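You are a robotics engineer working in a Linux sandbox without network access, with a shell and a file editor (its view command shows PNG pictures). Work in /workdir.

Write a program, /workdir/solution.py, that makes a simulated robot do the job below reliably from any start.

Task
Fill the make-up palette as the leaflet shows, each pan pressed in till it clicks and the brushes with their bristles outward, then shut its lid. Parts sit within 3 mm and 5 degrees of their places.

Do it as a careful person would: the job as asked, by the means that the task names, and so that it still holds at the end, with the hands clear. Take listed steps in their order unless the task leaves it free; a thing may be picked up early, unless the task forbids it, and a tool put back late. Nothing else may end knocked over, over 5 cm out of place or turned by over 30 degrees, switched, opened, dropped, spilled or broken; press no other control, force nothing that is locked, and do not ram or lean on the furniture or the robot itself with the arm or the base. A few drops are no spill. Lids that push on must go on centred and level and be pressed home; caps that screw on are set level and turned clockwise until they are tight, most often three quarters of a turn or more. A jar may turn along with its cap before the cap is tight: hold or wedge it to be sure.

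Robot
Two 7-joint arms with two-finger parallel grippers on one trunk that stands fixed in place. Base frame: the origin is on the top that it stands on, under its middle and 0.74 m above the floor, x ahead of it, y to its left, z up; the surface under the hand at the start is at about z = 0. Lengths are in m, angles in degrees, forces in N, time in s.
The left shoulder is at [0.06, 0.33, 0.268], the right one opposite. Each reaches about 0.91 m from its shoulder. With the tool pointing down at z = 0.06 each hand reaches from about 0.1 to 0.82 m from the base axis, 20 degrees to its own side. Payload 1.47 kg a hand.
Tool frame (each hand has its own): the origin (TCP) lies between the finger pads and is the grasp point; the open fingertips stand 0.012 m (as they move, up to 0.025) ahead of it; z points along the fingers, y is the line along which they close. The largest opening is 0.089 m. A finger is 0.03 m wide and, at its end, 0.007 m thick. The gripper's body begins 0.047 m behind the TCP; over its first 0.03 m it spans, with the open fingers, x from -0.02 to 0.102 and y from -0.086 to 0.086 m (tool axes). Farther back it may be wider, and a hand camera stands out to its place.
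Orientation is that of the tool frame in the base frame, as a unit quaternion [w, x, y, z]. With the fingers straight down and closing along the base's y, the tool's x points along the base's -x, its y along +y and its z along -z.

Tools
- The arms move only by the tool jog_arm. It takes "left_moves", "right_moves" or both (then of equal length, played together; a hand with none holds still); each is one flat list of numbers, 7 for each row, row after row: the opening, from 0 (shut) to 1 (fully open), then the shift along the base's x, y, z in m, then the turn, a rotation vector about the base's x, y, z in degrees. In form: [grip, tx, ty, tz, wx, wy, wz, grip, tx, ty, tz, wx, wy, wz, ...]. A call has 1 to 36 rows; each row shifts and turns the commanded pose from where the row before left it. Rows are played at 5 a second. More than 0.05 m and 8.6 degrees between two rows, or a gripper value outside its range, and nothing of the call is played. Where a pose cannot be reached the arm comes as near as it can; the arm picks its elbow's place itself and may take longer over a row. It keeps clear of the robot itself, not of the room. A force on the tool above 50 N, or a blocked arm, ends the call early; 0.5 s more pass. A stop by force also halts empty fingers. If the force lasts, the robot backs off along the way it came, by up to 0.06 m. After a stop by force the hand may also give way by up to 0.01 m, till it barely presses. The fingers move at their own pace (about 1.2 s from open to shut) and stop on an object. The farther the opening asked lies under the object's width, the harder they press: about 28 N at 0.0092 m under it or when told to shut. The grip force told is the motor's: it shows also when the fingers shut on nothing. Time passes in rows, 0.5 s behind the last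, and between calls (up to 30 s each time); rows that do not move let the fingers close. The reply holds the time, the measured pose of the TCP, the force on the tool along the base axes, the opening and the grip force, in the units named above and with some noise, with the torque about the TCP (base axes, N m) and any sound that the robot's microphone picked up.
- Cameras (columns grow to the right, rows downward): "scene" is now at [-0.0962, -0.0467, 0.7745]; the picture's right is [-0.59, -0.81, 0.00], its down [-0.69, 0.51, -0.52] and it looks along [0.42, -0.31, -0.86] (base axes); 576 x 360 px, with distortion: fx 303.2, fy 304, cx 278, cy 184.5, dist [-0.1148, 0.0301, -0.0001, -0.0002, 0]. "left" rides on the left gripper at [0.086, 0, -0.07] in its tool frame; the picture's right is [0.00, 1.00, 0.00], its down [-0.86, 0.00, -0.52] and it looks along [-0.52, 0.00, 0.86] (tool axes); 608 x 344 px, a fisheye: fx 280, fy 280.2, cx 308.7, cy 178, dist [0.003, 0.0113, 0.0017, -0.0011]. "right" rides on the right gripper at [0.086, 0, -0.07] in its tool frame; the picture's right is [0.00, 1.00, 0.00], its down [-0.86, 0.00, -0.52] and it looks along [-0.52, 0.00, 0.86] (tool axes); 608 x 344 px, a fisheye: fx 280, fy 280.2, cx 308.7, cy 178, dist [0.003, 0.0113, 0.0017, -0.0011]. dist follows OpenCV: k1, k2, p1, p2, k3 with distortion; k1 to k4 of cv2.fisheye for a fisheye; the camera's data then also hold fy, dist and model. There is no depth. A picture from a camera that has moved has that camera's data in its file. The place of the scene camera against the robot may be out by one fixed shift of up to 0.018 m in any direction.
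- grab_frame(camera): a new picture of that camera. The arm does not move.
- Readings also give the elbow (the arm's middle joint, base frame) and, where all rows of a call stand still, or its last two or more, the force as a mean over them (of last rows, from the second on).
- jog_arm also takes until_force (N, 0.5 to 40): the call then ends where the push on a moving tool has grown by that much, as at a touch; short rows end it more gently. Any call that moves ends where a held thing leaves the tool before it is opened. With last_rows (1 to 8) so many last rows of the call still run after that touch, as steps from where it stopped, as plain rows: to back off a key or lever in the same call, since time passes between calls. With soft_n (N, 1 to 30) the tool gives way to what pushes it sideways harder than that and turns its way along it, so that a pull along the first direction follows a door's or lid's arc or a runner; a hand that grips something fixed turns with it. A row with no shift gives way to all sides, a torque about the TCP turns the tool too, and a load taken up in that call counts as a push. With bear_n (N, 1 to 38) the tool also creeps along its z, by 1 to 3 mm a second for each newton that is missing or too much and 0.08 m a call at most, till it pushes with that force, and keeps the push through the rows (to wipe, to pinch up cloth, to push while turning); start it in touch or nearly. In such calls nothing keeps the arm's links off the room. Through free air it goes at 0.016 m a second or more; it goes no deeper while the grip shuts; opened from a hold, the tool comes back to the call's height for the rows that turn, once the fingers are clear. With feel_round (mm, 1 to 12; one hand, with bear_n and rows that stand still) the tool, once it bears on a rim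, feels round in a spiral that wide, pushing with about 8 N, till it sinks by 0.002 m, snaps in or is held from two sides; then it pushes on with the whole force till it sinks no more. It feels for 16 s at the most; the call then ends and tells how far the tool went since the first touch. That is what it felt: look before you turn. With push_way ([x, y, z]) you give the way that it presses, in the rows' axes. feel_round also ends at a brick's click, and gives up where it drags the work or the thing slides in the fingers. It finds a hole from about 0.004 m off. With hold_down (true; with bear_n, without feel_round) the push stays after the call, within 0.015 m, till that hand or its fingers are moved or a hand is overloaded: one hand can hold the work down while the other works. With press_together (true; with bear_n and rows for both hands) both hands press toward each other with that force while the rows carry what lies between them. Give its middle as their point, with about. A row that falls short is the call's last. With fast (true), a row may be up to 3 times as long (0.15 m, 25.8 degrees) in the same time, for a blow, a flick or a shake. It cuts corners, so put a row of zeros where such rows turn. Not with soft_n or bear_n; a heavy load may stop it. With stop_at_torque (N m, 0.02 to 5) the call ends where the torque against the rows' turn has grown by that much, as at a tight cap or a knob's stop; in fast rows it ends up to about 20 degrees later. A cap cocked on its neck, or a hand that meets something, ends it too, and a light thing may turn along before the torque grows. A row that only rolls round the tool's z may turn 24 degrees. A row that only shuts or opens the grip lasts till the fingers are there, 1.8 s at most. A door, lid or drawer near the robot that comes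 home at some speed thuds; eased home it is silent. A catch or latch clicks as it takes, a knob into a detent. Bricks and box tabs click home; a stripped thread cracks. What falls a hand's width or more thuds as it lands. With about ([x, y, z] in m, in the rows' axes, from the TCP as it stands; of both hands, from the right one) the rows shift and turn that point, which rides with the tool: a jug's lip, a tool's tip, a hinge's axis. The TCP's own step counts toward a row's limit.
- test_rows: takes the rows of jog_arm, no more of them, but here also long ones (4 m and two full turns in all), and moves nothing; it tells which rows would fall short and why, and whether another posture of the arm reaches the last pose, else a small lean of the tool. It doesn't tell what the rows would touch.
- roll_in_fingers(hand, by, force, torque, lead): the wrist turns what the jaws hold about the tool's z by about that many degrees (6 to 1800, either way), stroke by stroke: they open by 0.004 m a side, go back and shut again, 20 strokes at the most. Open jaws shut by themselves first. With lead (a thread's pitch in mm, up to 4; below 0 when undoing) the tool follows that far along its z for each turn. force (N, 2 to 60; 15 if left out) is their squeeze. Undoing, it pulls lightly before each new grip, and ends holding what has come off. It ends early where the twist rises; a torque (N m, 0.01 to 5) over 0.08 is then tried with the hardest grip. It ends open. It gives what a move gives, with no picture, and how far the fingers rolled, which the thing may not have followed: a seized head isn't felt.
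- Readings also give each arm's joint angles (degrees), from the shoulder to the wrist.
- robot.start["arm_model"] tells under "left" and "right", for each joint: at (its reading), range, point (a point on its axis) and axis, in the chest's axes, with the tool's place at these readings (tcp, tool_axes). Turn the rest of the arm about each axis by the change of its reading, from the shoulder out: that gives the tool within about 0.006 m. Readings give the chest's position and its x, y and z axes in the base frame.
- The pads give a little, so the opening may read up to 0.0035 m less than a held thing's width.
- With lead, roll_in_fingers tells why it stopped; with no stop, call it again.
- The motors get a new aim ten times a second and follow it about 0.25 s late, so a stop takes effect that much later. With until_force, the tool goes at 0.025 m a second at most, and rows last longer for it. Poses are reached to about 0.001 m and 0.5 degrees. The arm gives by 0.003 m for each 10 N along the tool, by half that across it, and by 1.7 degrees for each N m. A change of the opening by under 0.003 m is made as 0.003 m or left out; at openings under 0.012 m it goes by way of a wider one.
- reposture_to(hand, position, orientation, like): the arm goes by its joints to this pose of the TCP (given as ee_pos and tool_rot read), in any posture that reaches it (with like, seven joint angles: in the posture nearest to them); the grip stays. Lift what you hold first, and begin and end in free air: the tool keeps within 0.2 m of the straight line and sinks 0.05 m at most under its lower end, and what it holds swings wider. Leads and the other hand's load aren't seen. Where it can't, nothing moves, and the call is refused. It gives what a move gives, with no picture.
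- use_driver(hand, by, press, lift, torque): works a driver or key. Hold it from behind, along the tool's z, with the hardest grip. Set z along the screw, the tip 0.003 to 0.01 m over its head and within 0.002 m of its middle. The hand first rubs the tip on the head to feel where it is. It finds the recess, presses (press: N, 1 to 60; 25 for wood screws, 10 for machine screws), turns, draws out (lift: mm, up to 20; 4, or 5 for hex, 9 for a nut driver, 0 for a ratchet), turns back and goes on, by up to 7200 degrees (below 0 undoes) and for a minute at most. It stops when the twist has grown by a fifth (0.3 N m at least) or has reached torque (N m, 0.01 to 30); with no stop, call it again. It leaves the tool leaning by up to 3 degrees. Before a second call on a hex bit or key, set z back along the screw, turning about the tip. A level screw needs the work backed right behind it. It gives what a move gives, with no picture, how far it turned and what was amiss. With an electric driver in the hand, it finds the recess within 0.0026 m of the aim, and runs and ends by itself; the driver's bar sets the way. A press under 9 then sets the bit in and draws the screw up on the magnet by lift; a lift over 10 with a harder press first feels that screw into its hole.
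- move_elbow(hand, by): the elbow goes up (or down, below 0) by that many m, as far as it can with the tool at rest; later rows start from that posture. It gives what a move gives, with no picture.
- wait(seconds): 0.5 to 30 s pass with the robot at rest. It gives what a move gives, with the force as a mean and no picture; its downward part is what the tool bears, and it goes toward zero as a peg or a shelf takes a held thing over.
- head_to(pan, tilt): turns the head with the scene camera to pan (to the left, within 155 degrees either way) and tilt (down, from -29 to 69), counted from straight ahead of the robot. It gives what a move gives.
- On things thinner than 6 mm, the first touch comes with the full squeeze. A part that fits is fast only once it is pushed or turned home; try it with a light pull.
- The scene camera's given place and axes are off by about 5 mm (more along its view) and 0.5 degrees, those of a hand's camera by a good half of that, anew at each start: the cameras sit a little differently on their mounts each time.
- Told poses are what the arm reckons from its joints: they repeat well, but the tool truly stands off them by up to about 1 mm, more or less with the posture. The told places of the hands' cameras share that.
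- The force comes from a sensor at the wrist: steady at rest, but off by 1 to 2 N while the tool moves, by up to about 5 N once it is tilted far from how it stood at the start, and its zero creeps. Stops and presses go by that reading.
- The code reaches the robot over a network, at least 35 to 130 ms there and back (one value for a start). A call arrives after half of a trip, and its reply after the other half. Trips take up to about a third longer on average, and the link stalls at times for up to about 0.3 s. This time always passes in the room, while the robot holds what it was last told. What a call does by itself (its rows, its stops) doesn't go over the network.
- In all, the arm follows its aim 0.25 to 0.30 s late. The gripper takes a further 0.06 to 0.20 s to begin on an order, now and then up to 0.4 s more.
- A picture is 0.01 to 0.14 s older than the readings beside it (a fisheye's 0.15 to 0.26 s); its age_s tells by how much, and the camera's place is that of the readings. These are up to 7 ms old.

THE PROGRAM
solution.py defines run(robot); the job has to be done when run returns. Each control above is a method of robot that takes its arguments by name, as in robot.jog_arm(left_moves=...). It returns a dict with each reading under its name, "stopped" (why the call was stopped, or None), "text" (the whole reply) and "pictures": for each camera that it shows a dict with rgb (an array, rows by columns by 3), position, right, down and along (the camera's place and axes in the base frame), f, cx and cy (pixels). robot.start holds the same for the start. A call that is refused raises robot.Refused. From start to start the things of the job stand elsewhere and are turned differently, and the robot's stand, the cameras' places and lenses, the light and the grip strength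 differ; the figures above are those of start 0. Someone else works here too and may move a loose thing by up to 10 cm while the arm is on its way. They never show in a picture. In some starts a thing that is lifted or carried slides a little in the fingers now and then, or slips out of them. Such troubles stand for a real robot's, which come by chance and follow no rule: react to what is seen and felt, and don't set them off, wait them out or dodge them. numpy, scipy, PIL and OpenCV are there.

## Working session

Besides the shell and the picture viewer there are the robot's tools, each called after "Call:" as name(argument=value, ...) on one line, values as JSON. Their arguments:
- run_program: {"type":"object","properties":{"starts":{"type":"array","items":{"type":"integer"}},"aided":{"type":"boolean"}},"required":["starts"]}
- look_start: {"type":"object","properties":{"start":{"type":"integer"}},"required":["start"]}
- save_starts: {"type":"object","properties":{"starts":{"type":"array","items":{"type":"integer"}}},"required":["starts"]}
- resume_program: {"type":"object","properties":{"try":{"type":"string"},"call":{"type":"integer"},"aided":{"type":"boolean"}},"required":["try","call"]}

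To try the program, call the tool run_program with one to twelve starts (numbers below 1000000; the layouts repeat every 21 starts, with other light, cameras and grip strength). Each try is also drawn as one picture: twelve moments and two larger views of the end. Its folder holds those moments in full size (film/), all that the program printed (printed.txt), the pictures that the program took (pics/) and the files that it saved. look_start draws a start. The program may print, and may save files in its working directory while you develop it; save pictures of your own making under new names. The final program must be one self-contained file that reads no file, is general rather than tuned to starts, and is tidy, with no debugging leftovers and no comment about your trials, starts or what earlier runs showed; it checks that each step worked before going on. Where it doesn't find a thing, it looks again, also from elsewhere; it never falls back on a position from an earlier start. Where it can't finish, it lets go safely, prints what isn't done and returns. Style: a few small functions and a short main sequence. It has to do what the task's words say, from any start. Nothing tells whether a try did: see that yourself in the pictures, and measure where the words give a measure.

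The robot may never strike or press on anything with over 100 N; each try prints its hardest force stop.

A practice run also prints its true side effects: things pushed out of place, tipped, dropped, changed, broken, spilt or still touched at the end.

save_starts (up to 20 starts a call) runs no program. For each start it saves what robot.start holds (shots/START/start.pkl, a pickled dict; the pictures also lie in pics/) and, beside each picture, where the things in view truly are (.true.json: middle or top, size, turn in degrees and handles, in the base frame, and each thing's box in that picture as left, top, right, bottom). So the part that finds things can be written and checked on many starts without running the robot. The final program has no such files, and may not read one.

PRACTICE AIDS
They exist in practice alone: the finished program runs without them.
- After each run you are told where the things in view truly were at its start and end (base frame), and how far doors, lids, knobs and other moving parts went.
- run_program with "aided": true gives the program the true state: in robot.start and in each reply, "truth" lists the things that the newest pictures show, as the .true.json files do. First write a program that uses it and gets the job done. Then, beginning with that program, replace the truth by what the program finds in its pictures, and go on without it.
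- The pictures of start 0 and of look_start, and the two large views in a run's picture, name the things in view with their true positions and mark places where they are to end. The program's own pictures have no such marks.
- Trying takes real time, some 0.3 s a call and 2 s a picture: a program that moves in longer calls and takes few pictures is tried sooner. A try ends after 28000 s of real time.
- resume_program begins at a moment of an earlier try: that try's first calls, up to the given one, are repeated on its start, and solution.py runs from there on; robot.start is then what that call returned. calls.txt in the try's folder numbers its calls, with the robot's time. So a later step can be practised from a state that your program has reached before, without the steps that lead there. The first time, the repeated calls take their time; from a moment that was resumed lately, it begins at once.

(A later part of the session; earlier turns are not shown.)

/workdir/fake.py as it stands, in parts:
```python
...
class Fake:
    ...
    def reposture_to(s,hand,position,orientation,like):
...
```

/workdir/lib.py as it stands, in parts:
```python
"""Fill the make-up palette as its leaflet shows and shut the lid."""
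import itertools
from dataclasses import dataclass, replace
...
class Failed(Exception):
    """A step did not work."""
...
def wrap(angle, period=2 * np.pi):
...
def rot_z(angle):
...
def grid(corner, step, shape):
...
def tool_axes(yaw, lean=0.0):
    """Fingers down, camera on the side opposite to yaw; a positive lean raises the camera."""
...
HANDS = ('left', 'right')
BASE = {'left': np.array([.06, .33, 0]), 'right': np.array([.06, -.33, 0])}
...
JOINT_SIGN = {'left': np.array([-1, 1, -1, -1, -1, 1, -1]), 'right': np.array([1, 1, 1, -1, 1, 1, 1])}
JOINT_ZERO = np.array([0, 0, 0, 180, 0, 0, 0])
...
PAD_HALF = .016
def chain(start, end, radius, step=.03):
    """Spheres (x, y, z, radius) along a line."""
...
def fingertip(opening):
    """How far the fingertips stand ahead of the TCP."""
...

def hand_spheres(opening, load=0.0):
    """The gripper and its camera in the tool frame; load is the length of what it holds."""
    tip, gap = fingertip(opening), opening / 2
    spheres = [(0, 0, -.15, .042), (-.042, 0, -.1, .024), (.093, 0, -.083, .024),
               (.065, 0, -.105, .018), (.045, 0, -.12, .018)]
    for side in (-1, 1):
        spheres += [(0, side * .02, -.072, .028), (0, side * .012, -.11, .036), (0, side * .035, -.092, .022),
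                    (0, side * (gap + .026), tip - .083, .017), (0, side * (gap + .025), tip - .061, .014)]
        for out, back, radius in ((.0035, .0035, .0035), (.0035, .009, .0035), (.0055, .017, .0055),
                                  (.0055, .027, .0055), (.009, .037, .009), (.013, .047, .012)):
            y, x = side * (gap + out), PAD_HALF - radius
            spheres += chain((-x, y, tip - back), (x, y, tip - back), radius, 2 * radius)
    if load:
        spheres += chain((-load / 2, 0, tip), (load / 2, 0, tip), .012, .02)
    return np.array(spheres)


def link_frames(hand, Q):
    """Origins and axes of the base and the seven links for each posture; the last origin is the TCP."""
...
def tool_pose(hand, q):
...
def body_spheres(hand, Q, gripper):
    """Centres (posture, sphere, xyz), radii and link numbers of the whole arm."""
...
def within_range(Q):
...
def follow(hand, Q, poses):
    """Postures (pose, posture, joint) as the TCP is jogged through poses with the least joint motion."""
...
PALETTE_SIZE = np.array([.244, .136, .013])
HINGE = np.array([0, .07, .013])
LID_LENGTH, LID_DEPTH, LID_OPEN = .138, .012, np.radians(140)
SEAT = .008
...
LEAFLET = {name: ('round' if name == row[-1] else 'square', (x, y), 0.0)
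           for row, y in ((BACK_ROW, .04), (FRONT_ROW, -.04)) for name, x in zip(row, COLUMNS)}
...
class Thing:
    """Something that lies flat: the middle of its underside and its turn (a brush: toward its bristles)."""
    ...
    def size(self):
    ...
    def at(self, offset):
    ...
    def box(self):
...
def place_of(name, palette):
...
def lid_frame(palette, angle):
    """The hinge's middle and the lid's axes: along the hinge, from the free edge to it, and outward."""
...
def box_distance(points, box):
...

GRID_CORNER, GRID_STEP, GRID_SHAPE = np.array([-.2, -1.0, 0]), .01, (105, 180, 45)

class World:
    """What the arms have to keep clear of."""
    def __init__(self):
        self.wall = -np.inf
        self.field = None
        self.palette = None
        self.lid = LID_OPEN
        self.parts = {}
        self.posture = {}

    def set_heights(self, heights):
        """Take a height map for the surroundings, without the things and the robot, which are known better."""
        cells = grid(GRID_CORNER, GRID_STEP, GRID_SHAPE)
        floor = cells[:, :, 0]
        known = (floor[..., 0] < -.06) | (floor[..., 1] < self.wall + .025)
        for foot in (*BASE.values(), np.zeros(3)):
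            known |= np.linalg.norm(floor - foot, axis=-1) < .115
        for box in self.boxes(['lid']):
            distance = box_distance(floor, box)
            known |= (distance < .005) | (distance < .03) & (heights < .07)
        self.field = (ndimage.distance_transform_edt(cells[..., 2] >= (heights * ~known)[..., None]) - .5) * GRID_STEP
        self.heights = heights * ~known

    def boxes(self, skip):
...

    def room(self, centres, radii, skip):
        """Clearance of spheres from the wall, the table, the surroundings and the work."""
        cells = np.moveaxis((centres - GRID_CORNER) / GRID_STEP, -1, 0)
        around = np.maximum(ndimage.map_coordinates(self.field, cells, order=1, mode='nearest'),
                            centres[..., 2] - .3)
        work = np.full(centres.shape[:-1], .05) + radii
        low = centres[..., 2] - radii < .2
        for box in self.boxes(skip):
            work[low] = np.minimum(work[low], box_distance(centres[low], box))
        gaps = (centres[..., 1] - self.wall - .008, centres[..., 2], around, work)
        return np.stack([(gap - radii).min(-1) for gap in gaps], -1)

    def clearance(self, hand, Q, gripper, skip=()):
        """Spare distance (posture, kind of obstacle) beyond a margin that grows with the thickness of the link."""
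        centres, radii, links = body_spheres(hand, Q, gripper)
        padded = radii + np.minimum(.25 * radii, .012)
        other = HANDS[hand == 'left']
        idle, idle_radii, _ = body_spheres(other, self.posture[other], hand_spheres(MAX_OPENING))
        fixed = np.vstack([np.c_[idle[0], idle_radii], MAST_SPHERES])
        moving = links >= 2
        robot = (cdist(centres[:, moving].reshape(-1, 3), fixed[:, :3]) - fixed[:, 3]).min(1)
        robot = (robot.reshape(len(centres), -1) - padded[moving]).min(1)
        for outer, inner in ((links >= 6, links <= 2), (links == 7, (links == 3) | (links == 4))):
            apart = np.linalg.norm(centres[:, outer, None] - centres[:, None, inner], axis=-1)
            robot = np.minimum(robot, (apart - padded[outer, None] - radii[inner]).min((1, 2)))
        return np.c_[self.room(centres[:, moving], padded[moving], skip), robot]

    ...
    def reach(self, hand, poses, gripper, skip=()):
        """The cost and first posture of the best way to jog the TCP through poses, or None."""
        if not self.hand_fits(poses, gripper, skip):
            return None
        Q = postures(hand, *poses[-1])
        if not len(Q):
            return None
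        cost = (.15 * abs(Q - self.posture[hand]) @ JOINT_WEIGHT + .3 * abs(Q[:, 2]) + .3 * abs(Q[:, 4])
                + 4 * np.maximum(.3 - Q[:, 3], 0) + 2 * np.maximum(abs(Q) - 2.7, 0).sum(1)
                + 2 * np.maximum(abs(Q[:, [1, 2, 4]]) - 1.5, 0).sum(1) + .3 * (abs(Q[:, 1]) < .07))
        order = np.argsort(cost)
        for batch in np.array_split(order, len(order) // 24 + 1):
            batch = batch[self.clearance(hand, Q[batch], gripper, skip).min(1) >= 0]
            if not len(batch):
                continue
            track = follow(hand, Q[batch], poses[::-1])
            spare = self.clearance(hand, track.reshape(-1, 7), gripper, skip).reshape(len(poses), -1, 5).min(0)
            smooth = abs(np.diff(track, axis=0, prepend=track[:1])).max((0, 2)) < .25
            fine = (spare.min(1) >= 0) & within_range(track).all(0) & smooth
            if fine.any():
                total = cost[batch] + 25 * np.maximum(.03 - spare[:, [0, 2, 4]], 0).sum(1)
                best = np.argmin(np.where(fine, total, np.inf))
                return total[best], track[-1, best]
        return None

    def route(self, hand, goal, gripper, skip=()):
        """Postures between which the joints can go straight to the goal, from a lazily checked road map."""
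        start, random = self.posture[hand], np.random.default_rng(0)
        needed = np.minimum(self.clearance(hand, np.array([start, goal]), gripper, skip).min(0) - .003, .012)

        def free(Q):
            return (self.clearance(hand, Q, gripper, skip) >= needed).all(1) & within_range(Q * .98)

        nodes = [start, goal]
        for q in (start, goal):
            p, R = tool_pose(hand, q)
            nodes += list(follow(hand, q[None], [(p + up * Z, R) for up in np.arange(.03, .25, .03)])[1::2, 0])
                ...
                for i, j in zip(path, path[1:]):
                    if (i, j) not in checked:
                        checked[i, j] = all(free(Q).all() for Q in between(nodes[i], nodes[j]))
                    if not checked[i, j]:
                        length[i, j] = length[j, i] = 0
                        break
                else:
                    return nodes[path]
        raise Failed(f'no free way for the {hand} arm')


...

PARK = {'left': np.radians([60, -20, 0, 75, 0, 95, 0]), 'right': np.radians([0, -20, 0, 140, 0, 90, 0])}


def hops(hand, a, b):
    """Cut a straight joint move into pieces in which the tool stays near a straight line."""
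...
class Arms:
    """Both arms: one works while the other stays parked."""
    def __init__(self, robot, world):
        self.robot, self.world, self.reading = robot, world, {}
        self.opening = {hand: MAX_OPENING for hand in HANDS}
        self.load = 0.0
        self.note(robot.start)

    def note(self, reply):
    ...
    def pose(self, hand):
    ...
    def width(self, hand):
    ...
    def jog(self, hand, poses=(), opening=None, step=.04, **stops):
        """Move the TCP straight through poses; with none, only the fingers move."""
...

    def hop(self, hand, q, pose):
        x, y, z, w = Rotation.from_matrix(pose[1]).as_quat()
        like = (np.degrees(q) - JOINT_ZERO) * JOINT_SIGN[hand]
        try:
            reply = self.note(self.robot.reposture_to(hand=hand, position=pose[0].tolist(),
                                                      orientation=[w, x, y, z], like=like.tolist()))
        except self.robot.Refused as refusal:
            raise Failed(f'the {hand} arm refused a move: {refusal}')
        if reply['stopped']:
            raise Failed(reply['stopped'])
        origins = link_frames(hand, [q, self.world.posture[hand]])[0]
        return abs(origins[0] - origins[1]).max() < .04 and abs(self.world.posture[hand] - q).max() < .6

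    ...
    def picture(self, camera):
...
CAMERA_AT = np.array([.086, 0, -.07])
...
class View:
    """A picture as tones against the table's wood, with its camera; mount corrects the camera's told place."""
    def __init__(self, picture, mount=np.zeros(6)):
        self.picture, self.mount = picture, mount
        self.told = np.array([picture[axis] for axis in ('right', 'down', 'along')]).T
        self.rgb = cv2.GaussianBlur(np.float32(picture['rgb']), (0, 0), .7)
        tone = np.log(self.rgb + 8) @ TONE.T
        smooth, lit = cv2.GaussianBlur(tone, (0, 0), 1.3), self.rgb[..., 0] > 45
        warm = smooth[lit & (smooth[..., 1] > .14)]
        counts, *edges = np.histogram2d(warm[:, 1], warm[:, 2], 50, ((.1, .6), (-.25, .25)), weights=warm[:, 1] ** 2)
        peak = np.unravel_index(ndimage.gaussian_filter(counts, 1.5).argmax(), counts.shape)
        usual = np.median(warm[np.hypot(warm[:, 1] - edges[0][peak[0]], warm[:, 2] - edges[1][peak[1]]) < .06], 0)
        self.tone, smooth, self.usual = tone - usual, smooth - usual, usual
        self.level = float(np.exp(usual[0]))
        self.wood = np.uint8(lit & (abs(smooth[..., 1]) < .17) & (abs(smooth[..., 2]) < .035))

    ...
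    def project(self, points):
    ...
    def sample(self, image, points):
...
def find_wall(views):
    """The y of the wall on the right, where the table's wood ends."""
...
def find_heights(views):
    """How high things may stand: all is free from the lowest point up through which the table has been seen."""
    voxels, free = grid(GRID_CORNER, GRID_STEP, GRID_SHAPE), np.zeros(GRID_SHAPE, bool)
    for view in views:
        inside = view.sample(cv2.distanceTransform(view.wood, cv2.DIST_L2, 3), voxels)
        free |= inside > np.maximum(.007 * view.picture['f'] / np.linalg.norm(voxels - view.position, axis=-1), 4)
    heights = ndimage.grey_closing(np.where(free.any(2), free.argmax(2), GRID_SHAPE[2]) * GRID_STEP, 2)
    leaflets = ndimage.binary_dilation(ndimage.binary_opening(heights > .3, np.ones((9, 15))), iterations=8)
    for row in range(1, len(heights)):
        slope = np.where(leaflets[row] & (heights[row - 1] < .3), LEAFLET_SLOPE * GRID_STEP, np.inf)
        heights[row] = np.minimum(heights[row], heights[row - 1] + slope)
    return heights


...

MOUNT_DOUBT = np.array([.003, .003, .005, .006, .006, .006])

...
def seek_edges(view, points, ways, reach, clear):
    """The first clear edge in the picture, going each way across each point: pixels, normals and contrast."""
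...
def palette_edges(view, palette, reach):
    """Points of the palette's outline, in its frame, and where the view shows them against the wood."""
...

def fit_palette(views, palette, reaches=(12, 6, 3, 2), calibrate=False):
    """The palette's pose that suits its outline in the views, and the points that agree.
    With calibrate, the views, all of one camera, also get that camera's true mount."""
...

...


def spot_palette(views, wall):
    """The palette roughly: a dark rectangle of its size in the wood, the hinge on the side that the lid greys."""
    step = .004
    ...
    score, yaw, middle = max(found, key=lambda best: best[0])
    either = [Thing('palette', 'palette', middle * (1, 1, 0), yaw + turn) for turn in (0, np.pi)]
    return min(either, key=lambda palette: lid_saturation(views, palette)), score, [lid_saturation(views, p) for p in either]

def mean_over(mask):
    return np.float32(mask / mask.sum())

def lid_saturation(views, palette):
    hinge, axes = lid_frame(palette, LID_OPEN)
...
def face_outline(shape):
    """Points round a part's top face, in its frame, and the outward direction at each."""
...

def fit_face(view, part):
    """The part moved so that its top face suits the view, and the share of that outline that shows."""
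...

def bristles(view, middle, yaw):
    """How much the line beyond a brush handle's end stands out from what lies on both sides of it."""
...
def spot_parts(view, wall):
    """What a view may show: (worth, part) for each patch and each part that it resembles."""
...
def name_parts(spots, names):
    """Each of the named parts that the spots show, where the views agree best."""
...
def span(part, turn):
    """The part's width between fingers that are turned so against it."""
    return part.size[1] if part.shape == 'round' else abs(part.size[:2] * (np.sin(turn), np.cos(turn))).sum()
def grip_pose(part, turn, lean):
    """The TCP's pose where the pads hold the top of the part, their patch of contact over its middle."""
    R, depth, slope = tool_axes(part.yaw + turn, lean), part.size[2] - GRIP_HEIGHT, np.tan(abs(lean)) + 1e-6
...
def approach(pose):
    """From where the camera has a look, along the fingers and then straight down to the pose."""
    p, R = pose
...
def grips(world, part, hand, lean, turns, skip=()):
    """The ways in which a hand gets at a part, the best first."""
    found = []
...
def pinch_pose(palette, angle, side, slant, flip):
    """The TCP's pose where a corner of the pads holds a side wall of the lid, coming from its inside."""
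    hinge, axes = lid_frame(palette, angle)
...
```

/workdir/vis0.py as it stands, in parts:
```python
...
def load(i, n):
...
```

```bash
cd /workdir && python3 - <<'EOF'
s=open('src/f_find.py').read()
a=s.index("def fit_palette"); b=s.index("def spot_palette")
s=s[:a]+'''def fit_palette(views, palette, reaches, calibrate=False):
    """The palette's pose that suits its outline in the views, and the length of outline that agrees with it.

    With calibrate, the views, all of one camera, get that camera's true mount. Without, the height is left a
    little free, which takes up what is amiss in the camera's."""
    def moved(values):
        return replace(palette, foot=np.r_[values[:2], 0 if calibrate else values[3]], yaw=values[2])

    def misfit(values):
        errors = [values[3:] / (MOUNT_DOUBT if calibrate else .001)]
        for view, (points, pixels, normals) in zip(views, edges):
            if calibrate:
                view.mount = values[3:]
            errors.append(((view.project(moved(values).at(points)) - pixels) * normals).sum(1) - BLOOM)
        return np.concatenate(errors)

    values = np.r_[palette.foot[:2], palette.yaw, views[0].mount if calibrate else 0]
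    for reach in reaches:
        edges = [palette_edges(view, moved(values), reach) for view in views]
        values = least_squares(misfit, values, loss='cauchy', f_scale=reach / 4, x_scale=.01).x
    errors = misfit(values)[len(values) - 3:]
    agreed = np.concatenate([points for points, _, _ in edges])[abs(errors) < 1]
    ends = np.isclose(abs(agreed[:, 0]), PALETTE_SIZE[0] / 2)
    return moved(values), min(ends.sum(), (~ends).sum() / 3) * .004


'''+s[b:]
s=s.replace("MOUNT_DOUBT = np.array([.003, .003, .005, .006, .006, .006])","MOUNT_DOUBT = np.array([.002, .002, .004, .005, .005, .005])\nBLOOM = -.15")
a=s.index("    either = ["); b=s.index("def mean_over")
s=s[:a]+'''    if score < .15:
        raise Failed('the palette is not in view')
    return Thing('palette', 'palette', middle * (1, 1, 0), yaw)


'''+s[b:]
s=s.replace("in the wood, the hinge on the side that the lid greys.","in the wood; its hinge may be on either side.")
a=s.index("def lid_saturation")
s=s[:a]+'''def hinge_signs(views, palette):
    """How well the golden knuckles show where the hinge should be, and the wood paler behind the lid."""
    hinge, axes = lid_frame(palette, LID_OPEN)
    knuckles = palette.at(HINGE + np.outer([-.08, -.07, -.06, .06, .07, .08], X))
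    plate = hinge + grid(np.array([-.1, -.12, LID_DEPTH]), .01, (21, 11, 1))[:, :, 0] @ axes.T
    behind = [view.sample(view.tone, plate)[view.sample(view.wood, plate) > 0, 1] for view in views]
    return np.mean([view.sample(view.tone, knuckles)[:, 1] for view in views]) - 2 * np.concatenate([[0], *behind]).mean()
'''
open('src/f_find.py','w').write(s)

s=open('src/f_parts.py').read()
a=s.index("def fit_face"); b=s.index("def bristles")
s=s[:a]+'''def fit_face(view, part, height_doubt=1e-4):
    """The part moved so that its top face suits the view, and the share of that outline that shows."""
    points, outward = face_outline(part.shape)
    scale = view.picture['f'] / np.linalg.norm(view.position - part.foot)

    def moved(values):
        return replace(part, foot=part.foot + values[:3], yaw=part.yaw + values[3])

    def misfit(values):
        errors = ((view.project(moved(values).at(points)) - pixels) * normals).sum(1) + values[4] * 100
        return np.r_[errors * (contrast > FAINT), values[2:] / (height_doubt * 2, 1, .003)]

    values = np.zeros(5)
    for reach in (.003 * scale + 1, .0015 * scale + 1):
        guess = moved(values)
        pixels, normals, contrast = seek_edges(view, guess.at(points), outward @ rot_z(guess.yaw).T, reach, .5)
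        values = least_squares(misfit, values, loss='soft_l1', f_scale=.3, x_scale=.01).x
    return moved(values), ((abs(misfit(values)[:-3]) < .6 + .0003 * scale) & (contrast > FAINT)).mean()


'''+s[b:]
s=s.replace("GREY =","FAINT = .04\nGREY =",1)
open('src/f_parts.py','w').write(s)

s=open('src/c_world.py').read()
s=s.replace("def clearance(self, hand, Q, gripper, skip=()):","def clearance(self, hand, Q, gripper, skip=(), others=PARK):")
s=s.replace("body_spheres(other, self.posture[other], hand_spheres","body_spheres(other, others[other], hand_spheres")
s=s.replace("self.clearance(hand, np.array([start, goal]), gripper, skip).min(0)","self.clearance(hand, np.array([start, goal]), gripper, skip, self.posture).min(0)")
s=s.replace("(self.clearance(hand, Q, gripper, skip) >= needed)","(self.clearance(hand, Q, gripper, skip, self.posture) >= needed)")
s=s.replace("        self.posture = {}\n","        self.posture = {}\n        self.shunned = []\n")
s=s.replace("        order = np.argsort(cost)\n","        cost += sum(3 * (abs(Q - q).max(1) < .5) for q in self.shunned)\n        order = np.argsort(cost)\n")
s=s.replace("GRID_CORNER, GRID_STEP, GRID_SHAPE =","PARK = {'left': np.radians([60, -20, 0, 75, 0, 95, 0]), 'right': np.radians([0, -20, 0, 140, 0, 90, 0])}\nGRID_CORNER, GRID_STEP, GRID_SHAPE =")
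open('src/c_world.py','w').write(s)
s=open('src/d_arm.py').read()
s=s.replace("PARK = {'left': np.radians([60, -20, 0, 75, 0, 95, 0]), 'right': np.radians([0, -20, 0, 140, 0, 90, 0])}\n\n\n","")
s=s.replace("        self.load = 0.0\n","        self.load = {hand: () for hand in HANDS}\n        self.mount = {camera: np.zeros(6) for camera in (*HANDS, 'scene')}\n")
a=s.index("    def hop(self")
s=s[:a]+'''    def glide(self, hand, poses, skip, **stops):
        """Jog through poses, if the whole arm stays clear on that way."""
        track = follow(hand, self.world.posture[hand][None], poses)[:, 0]
        spare = self.world.clearance(hand, track, hand_spheres(self.width(hand)), skip, self.world.posture)
        if (spare.min(0) < (-.005, -.003, -.008, -.002, -.008)).any() or not within_range(track).all():
            self.world.shunned.append(track[-1])
            raise Failed(f'the way of the {hand} arm is not clear {spare.min(0).round(3)}')
        return self.jog(hand, poses, **stops)

    def hop(self, hand, q, pose):
        x, y, z, w = Rotation.from_matrix(pose[1]).as_quat()
        like = (np.degrees(q) - JOINT_ZERO) * JOINT_SIGN[hand]
        try:
            reply = self.note(self.robot.reposture_to(hand=hand, position=pose[0].tolist(),
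                                                      orientation=[w, x, y, z], like=like.tolist()))
        except self.robot.Refused:
            return False
        if reply['stopped']:
            raise Failed(reply['stopped'])
        origins = link_frames(hand, [q, self.world.posture[hand]])[0]
        return abs(origins[0] - origins[1]).max() < .04 and abs(self.world.posture[hand] - q).max() < .6

    def travel(self, hand, goal):
        """Go by the joints to a posture, around everything known; plan anew where the arm strays or refuses."""
        gripper = np.vstack([hand_spheres(self.width(hand)), *self.load[hand]])
        for _ in range(3):
            path = self.world.route(hand, goal, gripper)
            if path is not None and all(self.hop(hand, q, tool_pose(hand, q))
                                        for a, b in zip(path, path[1:]) for q in hops(hand, a, b)):
                return
        self.world.shunned.append(goal)
        raise Failed(f'the {hand} arm found no way')

    def park(self, hand):
        if abs(self.world.posture[hand] - PARK[hand])[:6].max() > .15:
            self.travel(hand, np.r_[PARK[hand][:6], self.world.posture[hand][6]])

    def go(self, hand, goal, opening=None):
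        """Park the other arm and travel."""
        self.park(HANDS[hand == 'left'])
        if opening is not None and opening < self.width(hand) - .002:
            self.jog(hand, opening=opening)
        self.travel(hand, goal)
        if opening is not None and opening > self.width(hand) + .002:
            self.jog(hand, opening=opening)

    def look(self, camera):
        return View(self.robot.grab_frame(camera=camera)['pictures'][camera], self.mount[camera])
'''
open('src/d_arm.py','w').write(s)
s=open('src/c_world.py').read()
s=s.replace("        raise Failed(f'no free way for the {hand} arm')\n","        return None\n")
s=s.replace("def route(self, hand, goal, gripper, skip=()):","def route(self, hand, goal, gripper):").replace("np.array([start, goal]), gripper, skip, self.posture","np.array([start, goal]), gripper, (), self.posture").replace("(self.clearance(hand, Q, gripper, skip, self.posture) >= needed)","(self.clearance(hand, Q, gripper, (), self.posture) >= needed)")
s=s.replace("start, random = self.posture[hand], np.random.default_rng(0)","start, random = self.posture[hand], self.random").replace("        self.shunned = []\n","        self.shunned = []\n        self.random = np.random.default_rng(0)\n")
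s=s.replace("from a lazily checked road map.","from a lazily checked road map, or None.")
open('src/c_world.py','w').write(s)
s=open('src/b_kin.py').read()
s=s.replace('''def hand_spheres(opening, load=0.0):
    """The gripper and its camera in the tool frame; load is the length of what it holds."""''','''def hand_spheres(opening):
    """The gripper and its camera in the tool frame."""''').replace('''    if load:
        spheres += chain((-load / 2, 0, tip), (load / 2, 0, tip), .012, .02)
''','')
open('src/b_kin.py','w').write(s)
s=open('src/e_view.py').read()
s=s.replace("        free |= inside > np.maximum(.007 * view.picture['f']","        margin = .007 if view.picture['model'] == 'fisheye' else .03\n        free |= inside > np.maximum(margin * view.picture['f']")
open('src/e_view.py','w').write(s)
EOF
cat > src/g_plan.py <<'EOF'


# ---------------------------------------------------------------- choosing how to take hold

PLACING_LEANS = np.radians([0, 15, -15, 30, 45])
FETCHING_LEANS = np.radians([0, 15, -15, 30, -30, 45, 55, 65])
GRIP_HEIGHT = .0055
PLAY = .008
HALF_TURNS, QUARTER_TURNS, ANY_TURNS = (np.radians(np.arange(0, 360, step)) for step in (180, 90, 15))
SQUARE_TURNS = {'square': QUARTER_TURNS, 'round': ANY_TURNS[::2], 'brush': HALF_TURNS}


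@dataclass
class Grip:
    """How a hand gets at a part: the tool's turn against it, its lean, and the posture that it starts from."""
    hand: str
    turn: float
    lean: float
    cost: float
    posture: np.ndarray


def span(part, turn):
    """The part's width between fingers that are turned so against it."""
    return part.size[1] if part.shape == 'round' else abs(part.size[:2] * (np.sin(turn), np.cos(turn))).sum()


def grip_pose(part, turn, lean):
    """The TCP's pose where the pads hold the top of the part, their patch of contact over its middle."""
    R, side, slope = tool_axes(part.yaw + turn, lean), -1 if lean < 0 else 1, np.tan(abs(lean)) + 1e-6
    offset = min((part.size[2] - GRIP_HEIGHT) * (1 / slope - slope) / 3, PAD_HALF)
    corner = part.foot + GRIP_HEIGHT * Z + side * offset * rot_z(part.yaw + turn) @ X
    return corner - R @ (-side * PAD_HALF, 0, fingertip(span(part, turn))), R


def approach(pose):
    """From where the camera has a look, along the fingers and then straight down to the pose."""
    p, R = pose
    return [(p + .015 * Z - back * R[:, 2], R) for back in (.06, .04, .02, 0)] + [pose]


def touched(part):
    """What the fingers may come close to when they hold a part."""
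    return (part.name, 'palette') if part.foot[2] > .004 else (part.name,)


def grips(world, part, hand, lean, turns):
    """The ways in which a hand gets at a part, the best first."""
    found = []
    for turn in turns:
        gripper = hand_spheres(span(part, turn) + PLAY)
        way = world.reach(hand, approach(grip_pose(part, turn, lean)), gripper, touched(part))
        if way:
            found.append(Grip(hand, turn, lean, way[0] + 1.5 * abs(lean), way[1]))
    return sorted(found, key=lambda grip: grip.cost)


def plan_fitting(world, part):
    """The best pair of grips that takes a part straight to its place, or None."""
    place, pairs = place_of(part.name, world.palette), []
    for lean in PLACING_LEANS:
        for hand in HANDS:
            takes = grips(world, part, hand, lean, SQUARE_TURNS[part.shape])
            puts = takes and grips(world, place, hand, lean, HALF_TURNS)
            pairs += [(take, put) for take in takes for put in puts if part.shape != 'brush' or take.turn == put.turn]
        pairs.sort(key=lambda pair: pair[0].cost + pair[1].cost)
        if pairs and pairs[0][0].cost + pairs[0][1].cost < 2.5 + 3 * abs(lean):
            break
    return pairs[0] if pairs else None


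def plan_fetching(world, part):
    """Grips of any kind that get a part off the table, the best first."""
    found = []
    for turns in (SQUARE_TURNS[part.shape], ANY_TURNS)[:1 + (part.shape != 'brush')]:
        for lean in FETCHING_LEANS:
            found += [grip for hand in HANDS for grip in grips(world, part, hand, lean, turns)[:1]]
            if any(grip.cost < 2.5 for grip in found):
                return sorted(found, key=lambda grip: grip.cost)
    return sorted(found, key=lambda grip: grip.cost)


def free_spots(world, name):
    """Places on the table with room round them, the roomiest near the palette first."""
    spots = grid(np.array([.14, world.wall + .12, 0]), .02, (20, 45, 1)).reshape(-1, 3)
    hinge, axes = lid_frame(world.palette, LID_OPEN)
    under_lid = world.palette.at((0, .13, 0)), rot_z(world.palette.yaw), np.array([.13, .07, .1])
    room = [box_distance(spots, box) for box in (*world.boxes([name, 'lid']), under_lid)]
    room += [np.linalg.norm(spots - foot, axis=1) - .14 for foot in (*BASE.values(), np.zeros(3))]
    room = np.minimum(np.min(room, 0), world.around(spots + .005 * Z) - .015)
    worth = np.where(room > .045, np.minimum(room, .08) - .1 * np.linalg.norm(spots - world.palette.foot, axis=1), -1)
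    while worth.max() > -1:
        best = spots[worth.argmax()]
        yield best, room[worth.argmax()]
        worth[np.linalg.norm(spots - best, axis=1) < .07] = -1


def plan_setting_down(world, part, take):
    """Where the part in the hand can be set down so that it goes to its place from there, and the grip; or None."""
    lid_open = copy.copy(world)
    lid_open.lid = LID_OPEN
    options = []
    for spot, room in itertools.islice(free_spots(world, part.name), 12):
        if room < part.size[0] / 2 + .015:
            continue
        turned = (replace(part, foot=spot, yaw=yaw - take.turn) for yaw in ANY_TURNS[::2])
        puts = [(put, there) for there in turned for put in grips(world, there, take.hand, take.lean, [take.turn])]
        for put, there in sorted(puts, key=lambda pair: pair[0].cost)[:2]:
            onward = plan_fitting(lid_open, there)
            if onward:
                options.append((put.cost - take.cost + onward[0].cost + onward[1].cost, there, put))
                break
        if options and (len(options) > 3 or options[-1][0] < 2.5):
            break
    return min(options, key=lambda option: option[0])[1:] if options else None


def pinch_pose(palette, angle, side, slant, flip):
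    """The TCP's pose where a corner of the pads holds a side wall of the lid, coming from its inside."""
    hinge, axes = lid_frame(palette, angle)
    R = axes @ np.array([[0, -1, 0], [np.sin(slant), 0, np.cos(slant)], [-np.cos(slant), 0, np.sin(slant)]])
    corner = hinge + axes @ (side * .121, .025 - LID_LENGTH, .007)
    return corner - R @ (-PAD_HALF, 0, fingertip(.003)), R @ rot_z(flip)


def pinch_poses(palette, start, end, *how):
    """Up to the lid's side wall, along with it from one angle to the other, and off it."""
    arc = [pinch_pose(palette, angle, *how) for angle in np.linspace(start, end, int(abs(end - start) / .1) + 2)]
    before, after = ((p - .035 * R[:, 2], R) for p, R in (arc[0], arc[-1]))
    return [before, *arc, after]


def push_poses(palette, start, along, yaw, lean):
    """The shut fingertips from behind the raised lid along its arc until it nearly lies on the palette."""
    R, tips = tool_axes(palette.yaw + yaw, lean), []
    for angle in np.linspace(start + .3, .15, 16):
        hinge, axes = lid_frame(palette, angle)
        tips.append(hinge + axes @ (along, .025 - LID_LENGTH, LID_DEPTH))
    return [(tip - fingertip(0) * R[:, 2], R) for tip in (tips[0] + .04 * Z, *tips)]


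def best_way(world, options, opening, skip):
    """The cheapest of (extra cost, poses, key) for either hand: hand, first posture and key; or None."""
    ways = [(extra + way[0], hand, way[1], key) for extra, poses, key in options for hand in HANDS
            if (way := world.reach(hand, poses, hand_spheres(opening), skip))]
    return min(ways, key=lambda way: way[0])[1:] if ways else None
EOF
python3 - <<'EOF'
s=open('/workdir/src/c_world.py').read()
s=s.replace('''        cells = np.moveaxis((centres - GRID_CORNER) / GRID_STEP, -1, 0)
        around = np.maximum(ndimage.map_coordinates(self.field, cells, order=1, mode='nearest'),
                            centres[..., 2] - .3)
''','').replace("centres[..., 2], around, work)","centres[..., 2], self.around(centres), work)")
s=s.replace("    def room(self",'''    def around(self, points):
        """The distance from the surroundings, which are all lower than 0.3 m."""
        cells = np.moveaxis((points - GRID_CORNER) / GRID_STEP, -1, 0)
        return np.maximum(ndimage.map_coordinates(self.field, cells, order=1, mode='nearest'), points[..., 2] - .3)

    def room(self''')
open('/workdir/src/c_world.py','w').write(s)
s=open('/workdir/src/a_head.py').read(); s=s.replace("import itertools","import copy\nimport itertools"); open('/workdir/src/a_head.py','w').write(s)
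EOF
cat > src/h_job.py <<'EOF'


# ---------------------------------------------------------------- looking about

def aim(arms, hands, target, distance, yaws, leans):
    """A view of a point from that far, by whichever hand gets there best; None where none does."""
    for lean in np.radians(leans):
        ways = []
        for hand, yaw in itertools.product(hands, yaws):
            R = tool_axes(yaw, lean)
            p = target - R @ (CAMERA_AT + distance * np.array([-.35, 0, .94]))
            way = arms.world.reach(hand, [(p, R)], hand_spheres(arms.width(hand)))
            ways += [(*way, hand)] if way else []
        if ways:
            _, posture, hand = min(ways, key=lambda way: way[0])
            try:
                arms.go(hand, posture)
                return hand, arms.look(hand)
            except Failed as problem:
                print(problem)
    return None


def lookouts(world):
    """Points of the table to look down on, from the wall leftward."""
    return [np.array([x, world.wall + y, 0]) for x, y in
            ((.1, .17), (.42, .17), (.27, .42), (.08, .52), (.44, .6), (.1, .8), (.3, .95))]


def look_from_head(arms, directions):
    views = []
    for pan, tilt in directions:
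        arms.note(arms.robot.head_to(pan=pan, tilt=tilt))
        views.append(arms.look('scene'))
    arms.world.wall = find_wall(views) + .025
    return views


def clear_the_view(arms):
    """Raise and park both arms, and learn from the head camera where they must not go."""
    world = arms.world
    look_from_head(arms, ((0, 69), (-50, 62)))
    world.set_heights(np.where(np.indices(GRID_SHAPE[:2])[0] * GRID_STEP + GRID_CORNER[0] < .32, .12, .27))
    for hand in HANDS:
        arms.travel(hand, world.posture[hand] + np.radians([0, 0, 0, 18, 0, 18, 0]))
        arms.park(hand)
    views = look_from_head(arms, ((35, 62), (-45, 62), (0, 69)))
    world.set_heights(np.maximum(find_heights(views), .12))
    return views


def survey(arms):
    """Find the wall, the surroundings, the palette and the parts, and calibrate the hands' cameras on the palette."""
    world, overall = arms.world, clear_the_view(arms)
    seen = [aim(arms, [HANDS[index < 3]], point, .42, ANY_TURNS[::3], (15, 0, 30))
            or aim(arms, HANDS, point, .45, ANY_TURNS[::3], (30, 45)) for index, point in enumerate(lookouts(world))]
    views = [view for _, view in filter(None, seen)]
    world.wall = find_wall(views)
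    world.palette = spot_palette(views, world.wall)
    world.set_heights(np.maximum(find_heights(overall + views), .1))
    fits = []
    for hand in HANDS:
        for yaw, distance in zip(world.palette.yaw + QUARTER_TURNS, (.24, .28, .24, .28)):
            seen.append(aim(arms, [hand], world.palette.foot, distance, yaw + np.radians([0, 25, -25]), (0, 15, 30)))
        own = [view for camera, view in filter(None, seen) if camera == hand]
        if own:
            fits.append(fit_palette(own, world.palette, (14, 10, 6, 3, 2), calibrate=True))
            arms.mount[hand] = own[0].mount
    views = [view for _, view in filter(None, seen)]
    palette = max(fits, key=lambda fit: fit[1])[0]
    world.palette = max(palette, replace(palette, yaw=palette.yaw + np.pi), key=lambda p: hinge_signs(views, p))
    world.wall = find_wall(views)
    world.parts = name_parts([spot for view in views for spot in loose_spots(world, view)], LEAFLET)
    world.set_heights(find_heights(overall + views))


def loose_spots(world, view):
    return [(worth, part) for worth, part in spot_parts(view, world.wall)
            if box_distance(part.foot, world.palette.box()) > 0]


def search(arms, name, near):
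    """Look for a part from ever farther off its last place, and note all loose parts that show."""
    world, spots = arms.world, []
    loose = [other for other in LEAFLET if other not in world.parts or world.parts[other].foot[2] < .004]
    points = sorted(lookouts(world), key=lambda point: np.linalg.norm(point - near))
    for index, point in enumerate([near * (1, 1, 0), *points, *points]):
        seen = aim(arms, HANDS, point, .36, ANY_TURNS[index % 2 * 3::6], ((15, 0, 30), (40, 30, 0))[index > len(points)])
        spots += loose_spots(world, seen[1]) if seen else []
        found = name_parts(spots, loose)
        world.parts.update({other: part for other, part in found.items() if other not in world.parts
                            or np.linalg.norm(part.foot - world.parts[other].foot) > .015})
        if name in found:
            return
    raise Failed(f'{name} is nowhere to be seen')


def check_palette(arms, view):
    """The palette as a close view shows it; where it is not at its place, it is looked for."""
    world = arms.world
    palette, outline = fit_palette([view], world.palette, (14, 7, 3, 2))
    if outline < .03 or abs(palette.foot[2]) > .006:
        refind_palette(arms)
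        raise Failed('the palette was not where it had been')
    move_palette(world, palette)
    return palette


def move_palette(world, palette):
    world.palette = replace(palette, foot=palette.foot * (1, 1, 0))
    world.parts.update({name: place_of(name, world.palette) for name in world.fitted})


def refind_palette(arms):
    world = arms.world
    hands = [hand for hand in HANDS if arms.load[hand]] or HANDS
    seen = [aim(arms, hands, world.palette.foot, .4, world.palette.yaw + turn + HALF_TURNS, (15, 0, 30, 45))
            for turn in (np.pi / 2, 0)]
    views = [view for _, view in filter(None, seen)]
    palette = fit_palette(views, spot_palette(views, world.wall), (10, 6, 3, 2))[0]
    move_palette(world, replace(palette, yaw=world.palette.yaw + wrap(palette.yaw - world.palette.yaw, np.pi)))


# ---------------------------------------------------------------- handling the parts

def sight(arms, hand, name):
    """Note where the hand's camera sees a part that should lie before it."""
    world, expected = arms.world, arms.world.parts[name]
    near = [(worth, part) for worth, part in spot_parts(arms.look(hand), world.wall)
            if part.name == name and worth > .2 and np.linalg.norm((part.foot - expected.foot)[:2]) < .025]
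    if not near:
        world.lose(name)
        raise Failed(f'{name} is not where it was')
    part = max(near, key=lambda spot: spot[0])[1]
    turned = {'square': wrap(part.yaw - expected.yaw, np.pi / 2), 'round': 0, 'brush': wrap(part.yaw - expected.yaw)}
    world.parts[name] = replace(part, yaw=expected.yaw + turned[part.shape])
    return world.parts[name]


def holds(arms, hand):
    return arms.opening[hand] == 0 and arms.width(hand) > .005


def pick(arms, name, take):
    """Take a part and lift it."""
    world, hand, planned = arms.world, take.hand, arms.world.parts[name]
    arms.go(hand, take.posture, span(planned, take.turn) + PLAY)
    part = sight(arms, hand, name)
    if np.linalg.norm(part.foot - planned.foot) > .008 or abs(part.yaw - planned.yaw) > .15:
        raise Failed(f'{name} lies otherwise than was planned for')
    poses = approach(grip_pose(part, take.turn, take.lean))
    arms.retreat[hand] = poses[-2::-1]
    if arms.glide(hand, poses, touched(part), until_force=6)['stopped']:
        world.lose(name)
        raise Failed(f'the fingers met something on their way to {name}')
    arms.jog(hand, opening=0)
    world.lose(name)
    if not part.size[1] - .004 < arms.width(hand) < span(part, take.turn) + .003:
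        arms.jog(hand, opening=span(part, take.turn) + PLAY)
        raise Failed(f'the fingers did not get hold of {name}')
    p, R = arms.pose(hand)
    arms.load[hand] = [(*(part.at((x, 0, part.size[2] / 2)) - p) @ R, part.size[1] / 2)
                       for x in np.linspace(-1, 1, 5) * (part.size[0] - part.size[1]) / 2]
    arms.held = part, take
    arms.back_off(hand)
    if not holds(arms, hand):
        raise Failed(f'{name} slipped out')


def let_go(arms, hand):
    arms.jog(hand, opening=arms.width(hand) + PLAY)
    arms.load[hand], arms.held = (), None
    arms.back_off(hand)


def set_down(arms, there, put):
    """Set the held part down on the table."""
    arms.go(put.hand, put.posture)
    p, R = grip_pose(there, put.turn, put.lean)
    poses = approach((p, R))
    arms.retreat[put.hand] = poses[-2::-1]
    arms.glide(put.hand, poses[:-1], touched(there))
    arms.jog(put.hand, [(p - .003 * Z, R)], step=.003, until_force=4)
    arms.world.parts[there.name] = there
    let_go(arms, put.hand)
    sight(arms, put.hand, there.name)


def in_hand(view, part, put, pose):
    """The held part as the view shows it, or None where it does not sit squarely in the fingers."""
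    p, R = pose
    yaw = np.arctan2(R[1, 1], R[0, 1]) - np.pi / 2 - put.turn
    foot = p - grip_pose(replace(part, foot=np.zeros(3), yaw=yaw), put.turn, put.lean)[0]
    fits = [fit_face(view, replace(part, foot=foot + shift * rot_z(yaw) @ X, yaw=yaw), .002)
            for shift in (0, -.004, .004)]
    held, share = max(fits, key=lambda fit: round(fit[1], 1))
    DEBUG('held', part.name, np.round((held.foot - foot) @ rot_z(yaw + put.turn) * 1e3, 1), [round(f[1], 2) for f in fits], round(np.degrees(held.yaw - yaw), 1))
    return replace(held, yaw=held.yaw if part.shape == 'brush' else yaw) if share > .55 else None


def insert(arms, part, put):
    """Set the held part into its well and press it home."""
    world, hand = arms.world, put.hand
    arms.go(hand, put.posture)
    for _ in range(3):
        view = arms.look(hand)
        if not holds(arms, hand):
            raise Failed(f'{part.name} slipped out')
        place, (p, R) = place_of(part.name, check_palette(arms, view)), arms.pose(hand)
        held = in_hand(view, part, put, (p, R))
        if held is None:
            raise Failed(f'{part.name} has shifted in the fingers')
        turn = rot_z(wrap(place.yaw - held.yaw))
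        p, R = np.r_[place.foot[:2], SEAT] + turn @ (p - held.foot), turn @ R
        p[2] = grip_pose(place_of(part.name, world.palette), put.turn, put.lean)[0][2]
        poses = approach((p, R))
        arms.retreat[hand] = poses[-2::-1]
        arms.glide(hand, poses[:-1], touched(place))
        reply = arms.jog(hand, [(p + .009 * Z, R), (p - .002 * Z, R)], step=.002, until_force=5)
        DEBUG('touch', np.round((arms.pose(hand)[0] - p) * 1e3, 1), reply[hand + '_force'], reply.get('heard'), reply['stopped'])
        heard = reply.get('heard')
        reply = arms.jog(hand, [(arms.pose(hand)[0] - .014 * Z, R)], step=.002, until_force=22)
        DEBUG('press', np.round((arms.pose(hand)[0] - p) * 1e3, 1), reply[hand + '_force'], reply.get('heard'), reply['stopped'])
        if heard or reply.get('heard') or arms.pose(hand)[0][2] < p[2] + .001:
            world.fitted.append(part.name)
            move_palette(world, world.palette)
            let_go(arms, hand)
            return
        arms.back_off(hand)
    raise Failed(f'{part.name} does not go into its well')


def move_aside(arms, name):
    """Take a part in whatever way there is and set it down where it is easy to take."""
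    part = arms.world.parts[name]
    for take in plan_fetching(arms.world, part)[:4]:
        if plan := plan_setting_down(arms.world, part, take):
            pick(arms, name, take)
            set_down(arms, *plan)
            return
    raise Failed(f'there is no way to take {name}')


def recover(arms):
    """After a mishap: come clear, and set down what is still held."""
    for hand in HANDS:
        arms.back_off(hand)
        if arms.held and arms.held[1].hand == hand:
            part, take = arms.held
            plan = holds(arms, hand) and plan_setting_down(arms.world, part, take)
            if plan:
                set_down(arms, *plan)
            elif not holds(arms, hand):
                arms.world.last_seen = arms.pose(hand)[0]
                arms.load[hand], arms.held = (), None


# ---------------------------------------------------------------- the lid

def turn_lid(arms, end):
    """Pinch a side wall of the lid and turn it to an angle, in two goes if need be."""
    world, start = arms.world, arms.world.lid
    hows = itertools.product((-1, 1), np.radians([40, 28, 55]), HALF_TURNS)
    way = best_way(world, [(0, pinch_poses(world.palette, start, end, *how), how) for how in hows], .02, ['lid'])
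    if way is None:
        if abs(end - start) < .6:
            raise Failed('no hand gets at the lid')
        turn_lid(arms, (start + end) / 2)
        return turn_lid(arms, end)
    hand, posture, how = way
    arms.go(hand, posture, .02)
    DEBUG('lid', hand, how, start, end, fit_palette([arms.look(hand)], world.palette, (14, 7, 3, 2)))
    before, *arc, after = pinch_poses(world.palette, start, end, *how)
    arms.retreat[hand] = [before]
    if arms.glide(hand, [before, arc[0]], ['lid'], until_force=4)['stopped']:
        raise Failed('the fingers met the lid too early')
    arms.jog(hand, opening=0)
    held = arms.width(hand) > .001
    if held:
        reply = arms.jog(hand, arc[1:])
        held = not reply['stopped'] and arms.width(hand) > .001
        world.lid, arms.retreat[hand] = end, [after]
    DEBUG('lid held', held, arms.width(hand), arms.reading['stopped'], arms.reading[hand + '_force'])
    arms.jog(hand, opening=.02)
    arms.back_off(hand)
    if not held:
        raise Failed('the fingers lost the lid')
    return None


def shut_lid(arms):
    """Raise the lid upright, push it over and press it till it clicks."""
    world = arms.world
    if world.lid > 1.7:
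        turn_lid(arms, np.pi / 2)
    hows = itertools.product((0, -.07, .07), QUARTER_TURNS, np.radians([0, 20, 40]))
    options = [(5 * abs(how[0]) + 1.5 * how[2], push_poses(world.palette, world.lid, *how), how) for how in hows]
    way = best_way(world, options, 0, ['lid', *world.fitted])
    if way is None:
        raise Failed('no hand gets behind the lid')
    hand, posture, how = way
    arms.go(hand, posture, 0)
    poses = push_poses(world.palette, world.lid, *how)
    reply = arms.glide(hand, poses, ['lid', *world.fitted])
    p, R = poses[-1]
    arms.retreat[hand], world.lid = [(p + .06 * Z, R)], 0
    DEBUG('push', hand, how, reply.get('heard'), reply['stopped'], reply[hand + '_force'])
    heard = reply.get('heard')
    reply = arms.jog(hand, [(p - .03 * Z, R)], step=.003, until_force=15)
    DEBUG('shut', reply.get('heard'), reply['stopped'], reply[hand + '_force'], arms.pose(hand)[0] + fingertip(0) * R[:, 2])
    arms.back_off(hand)
    if not (heard or reply.get('heard')):
        raise Failed('the lid did not click')


def free_from_lid(arms):
    """Raise the lid, fetch out the parts that it keeps the hands from, and open it again."""
    world, needs = arms.world, {}
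    for name in world.parts.keys() - set(world.fitted):
        for angle in np.radians([140, 88, 70]):
            raised = copy.copy(world)
            raised.lid = angle
            if plan_fetching(raised, world.parts[name]):
                needs[name] = angle
                break
    needs = {name: angle for name, angle in needs.items() if angle < LID_OPEN}
    DEBUG('needs', needs)
    if needs:
        turn_lid(arms, min(needs.values()))
        refind_palette(arms)
        for name in sorted(needs, key=needs.get, reverse=True):
            move_aside(arms, name)


# ---------------------------------------------------------------- the job

def fit_step(arms, name):
    """Do the next thing that brings a part nearer to its place."""
    world = arms.world
    if name not in world.parts:
        return search(arms, name, world.last_seen)
    part = world.parts[name]
    raised, world.lid = world.lid, LID_OPEN
    plan = plan_fitting(world, part)
    within_reach = plan or plan_fetching(world, part)
    world.lid = raised
    DEBUG('plan', name, plan and [(g.hand, round(np.degrees(g.turn)), round(np.degrees(g.lean)), round(g.cost, 1)) for g in plan], bool(within_reach))
    if not within_reach:
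        return free_from_lid(arms) if raised == LID_OPEN else move_aside(arms, name)
    if raised != LID_OPEN:
        turn_lid(arms, LID_OPEN)
        return refind_palette(arms)
    if not plan:
        return move_aside(arms, name)
    pick(arms, name, plan[0])
    return insert(arms, part, plan[1])


def persist(arms, step, done, tries):
    """Repeat a step until something is done, and recover from each mishap; tells whether it is done."""
    for _ in range(tries):
        try:
            recover(arms)
            step()
        except Failed as problem:
            print(problem)
        if done():
            return True
    return False


def run(robot):
    world = World()
    arms = Arms(robot, world)
    survey(arms)
    for name in LEAFLET:
        persist(arms, lambda: fit_step(arms, name), lambda: name in world.fitted, 10)
    if len(world.fitted) == len(LEAFLET):
        persist(arms, lambda: shut_lid(arms), lambda: world.lid == 0, 3)
    for hand in HANDS:
        arms.park(hand)
    print('Not done:', [name for name in LEAFLET if name not in world.fitted], world.lid)
EOF
python3 - <<'EOF'
s=open('/workdir/src/c_world.py').read()
s=s.replace("        self.posture = {}\n","        self.fitted = []\n        self.last_seen = np.array([.25, -.2, 0])\n        self.posture = {}\n")
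s=s.replace("    def set_heights",'''    def lose(self, name):
        self.last_seen = self.parts.pop(name).foot

    def set_heights''')
open('/workdir/src/c_world.py','w').write(s)
s=open('/workdir/src/d_arm.py').read()
s=s.replace("        self.mount =","        self.retreat = {hand: [] for hand in HANDS}\n        self.held = None\n        self.mount =")
s=s.replace("    def hop(self",'''    def back_off(self, hand):
        """Go back the way that the hand has come down."""
        poses, self.retreat[hand] = self.retreat[hand], []
        height = self.pose(hand)[0][2]
        poses = [pose for pose in poses[:-1] if pose[0][2] > height] + poses[-1:]
        if poses:
            self.jog(hand, poses)

    def hop(self''')
open('/workdir/src/d_arm.py','w').write(s)
EOF
cat src/[a-z]_*.py > lib.py; python3 -c "import lib"; wc -l lib.py
```

```text
1308 lib.py
```

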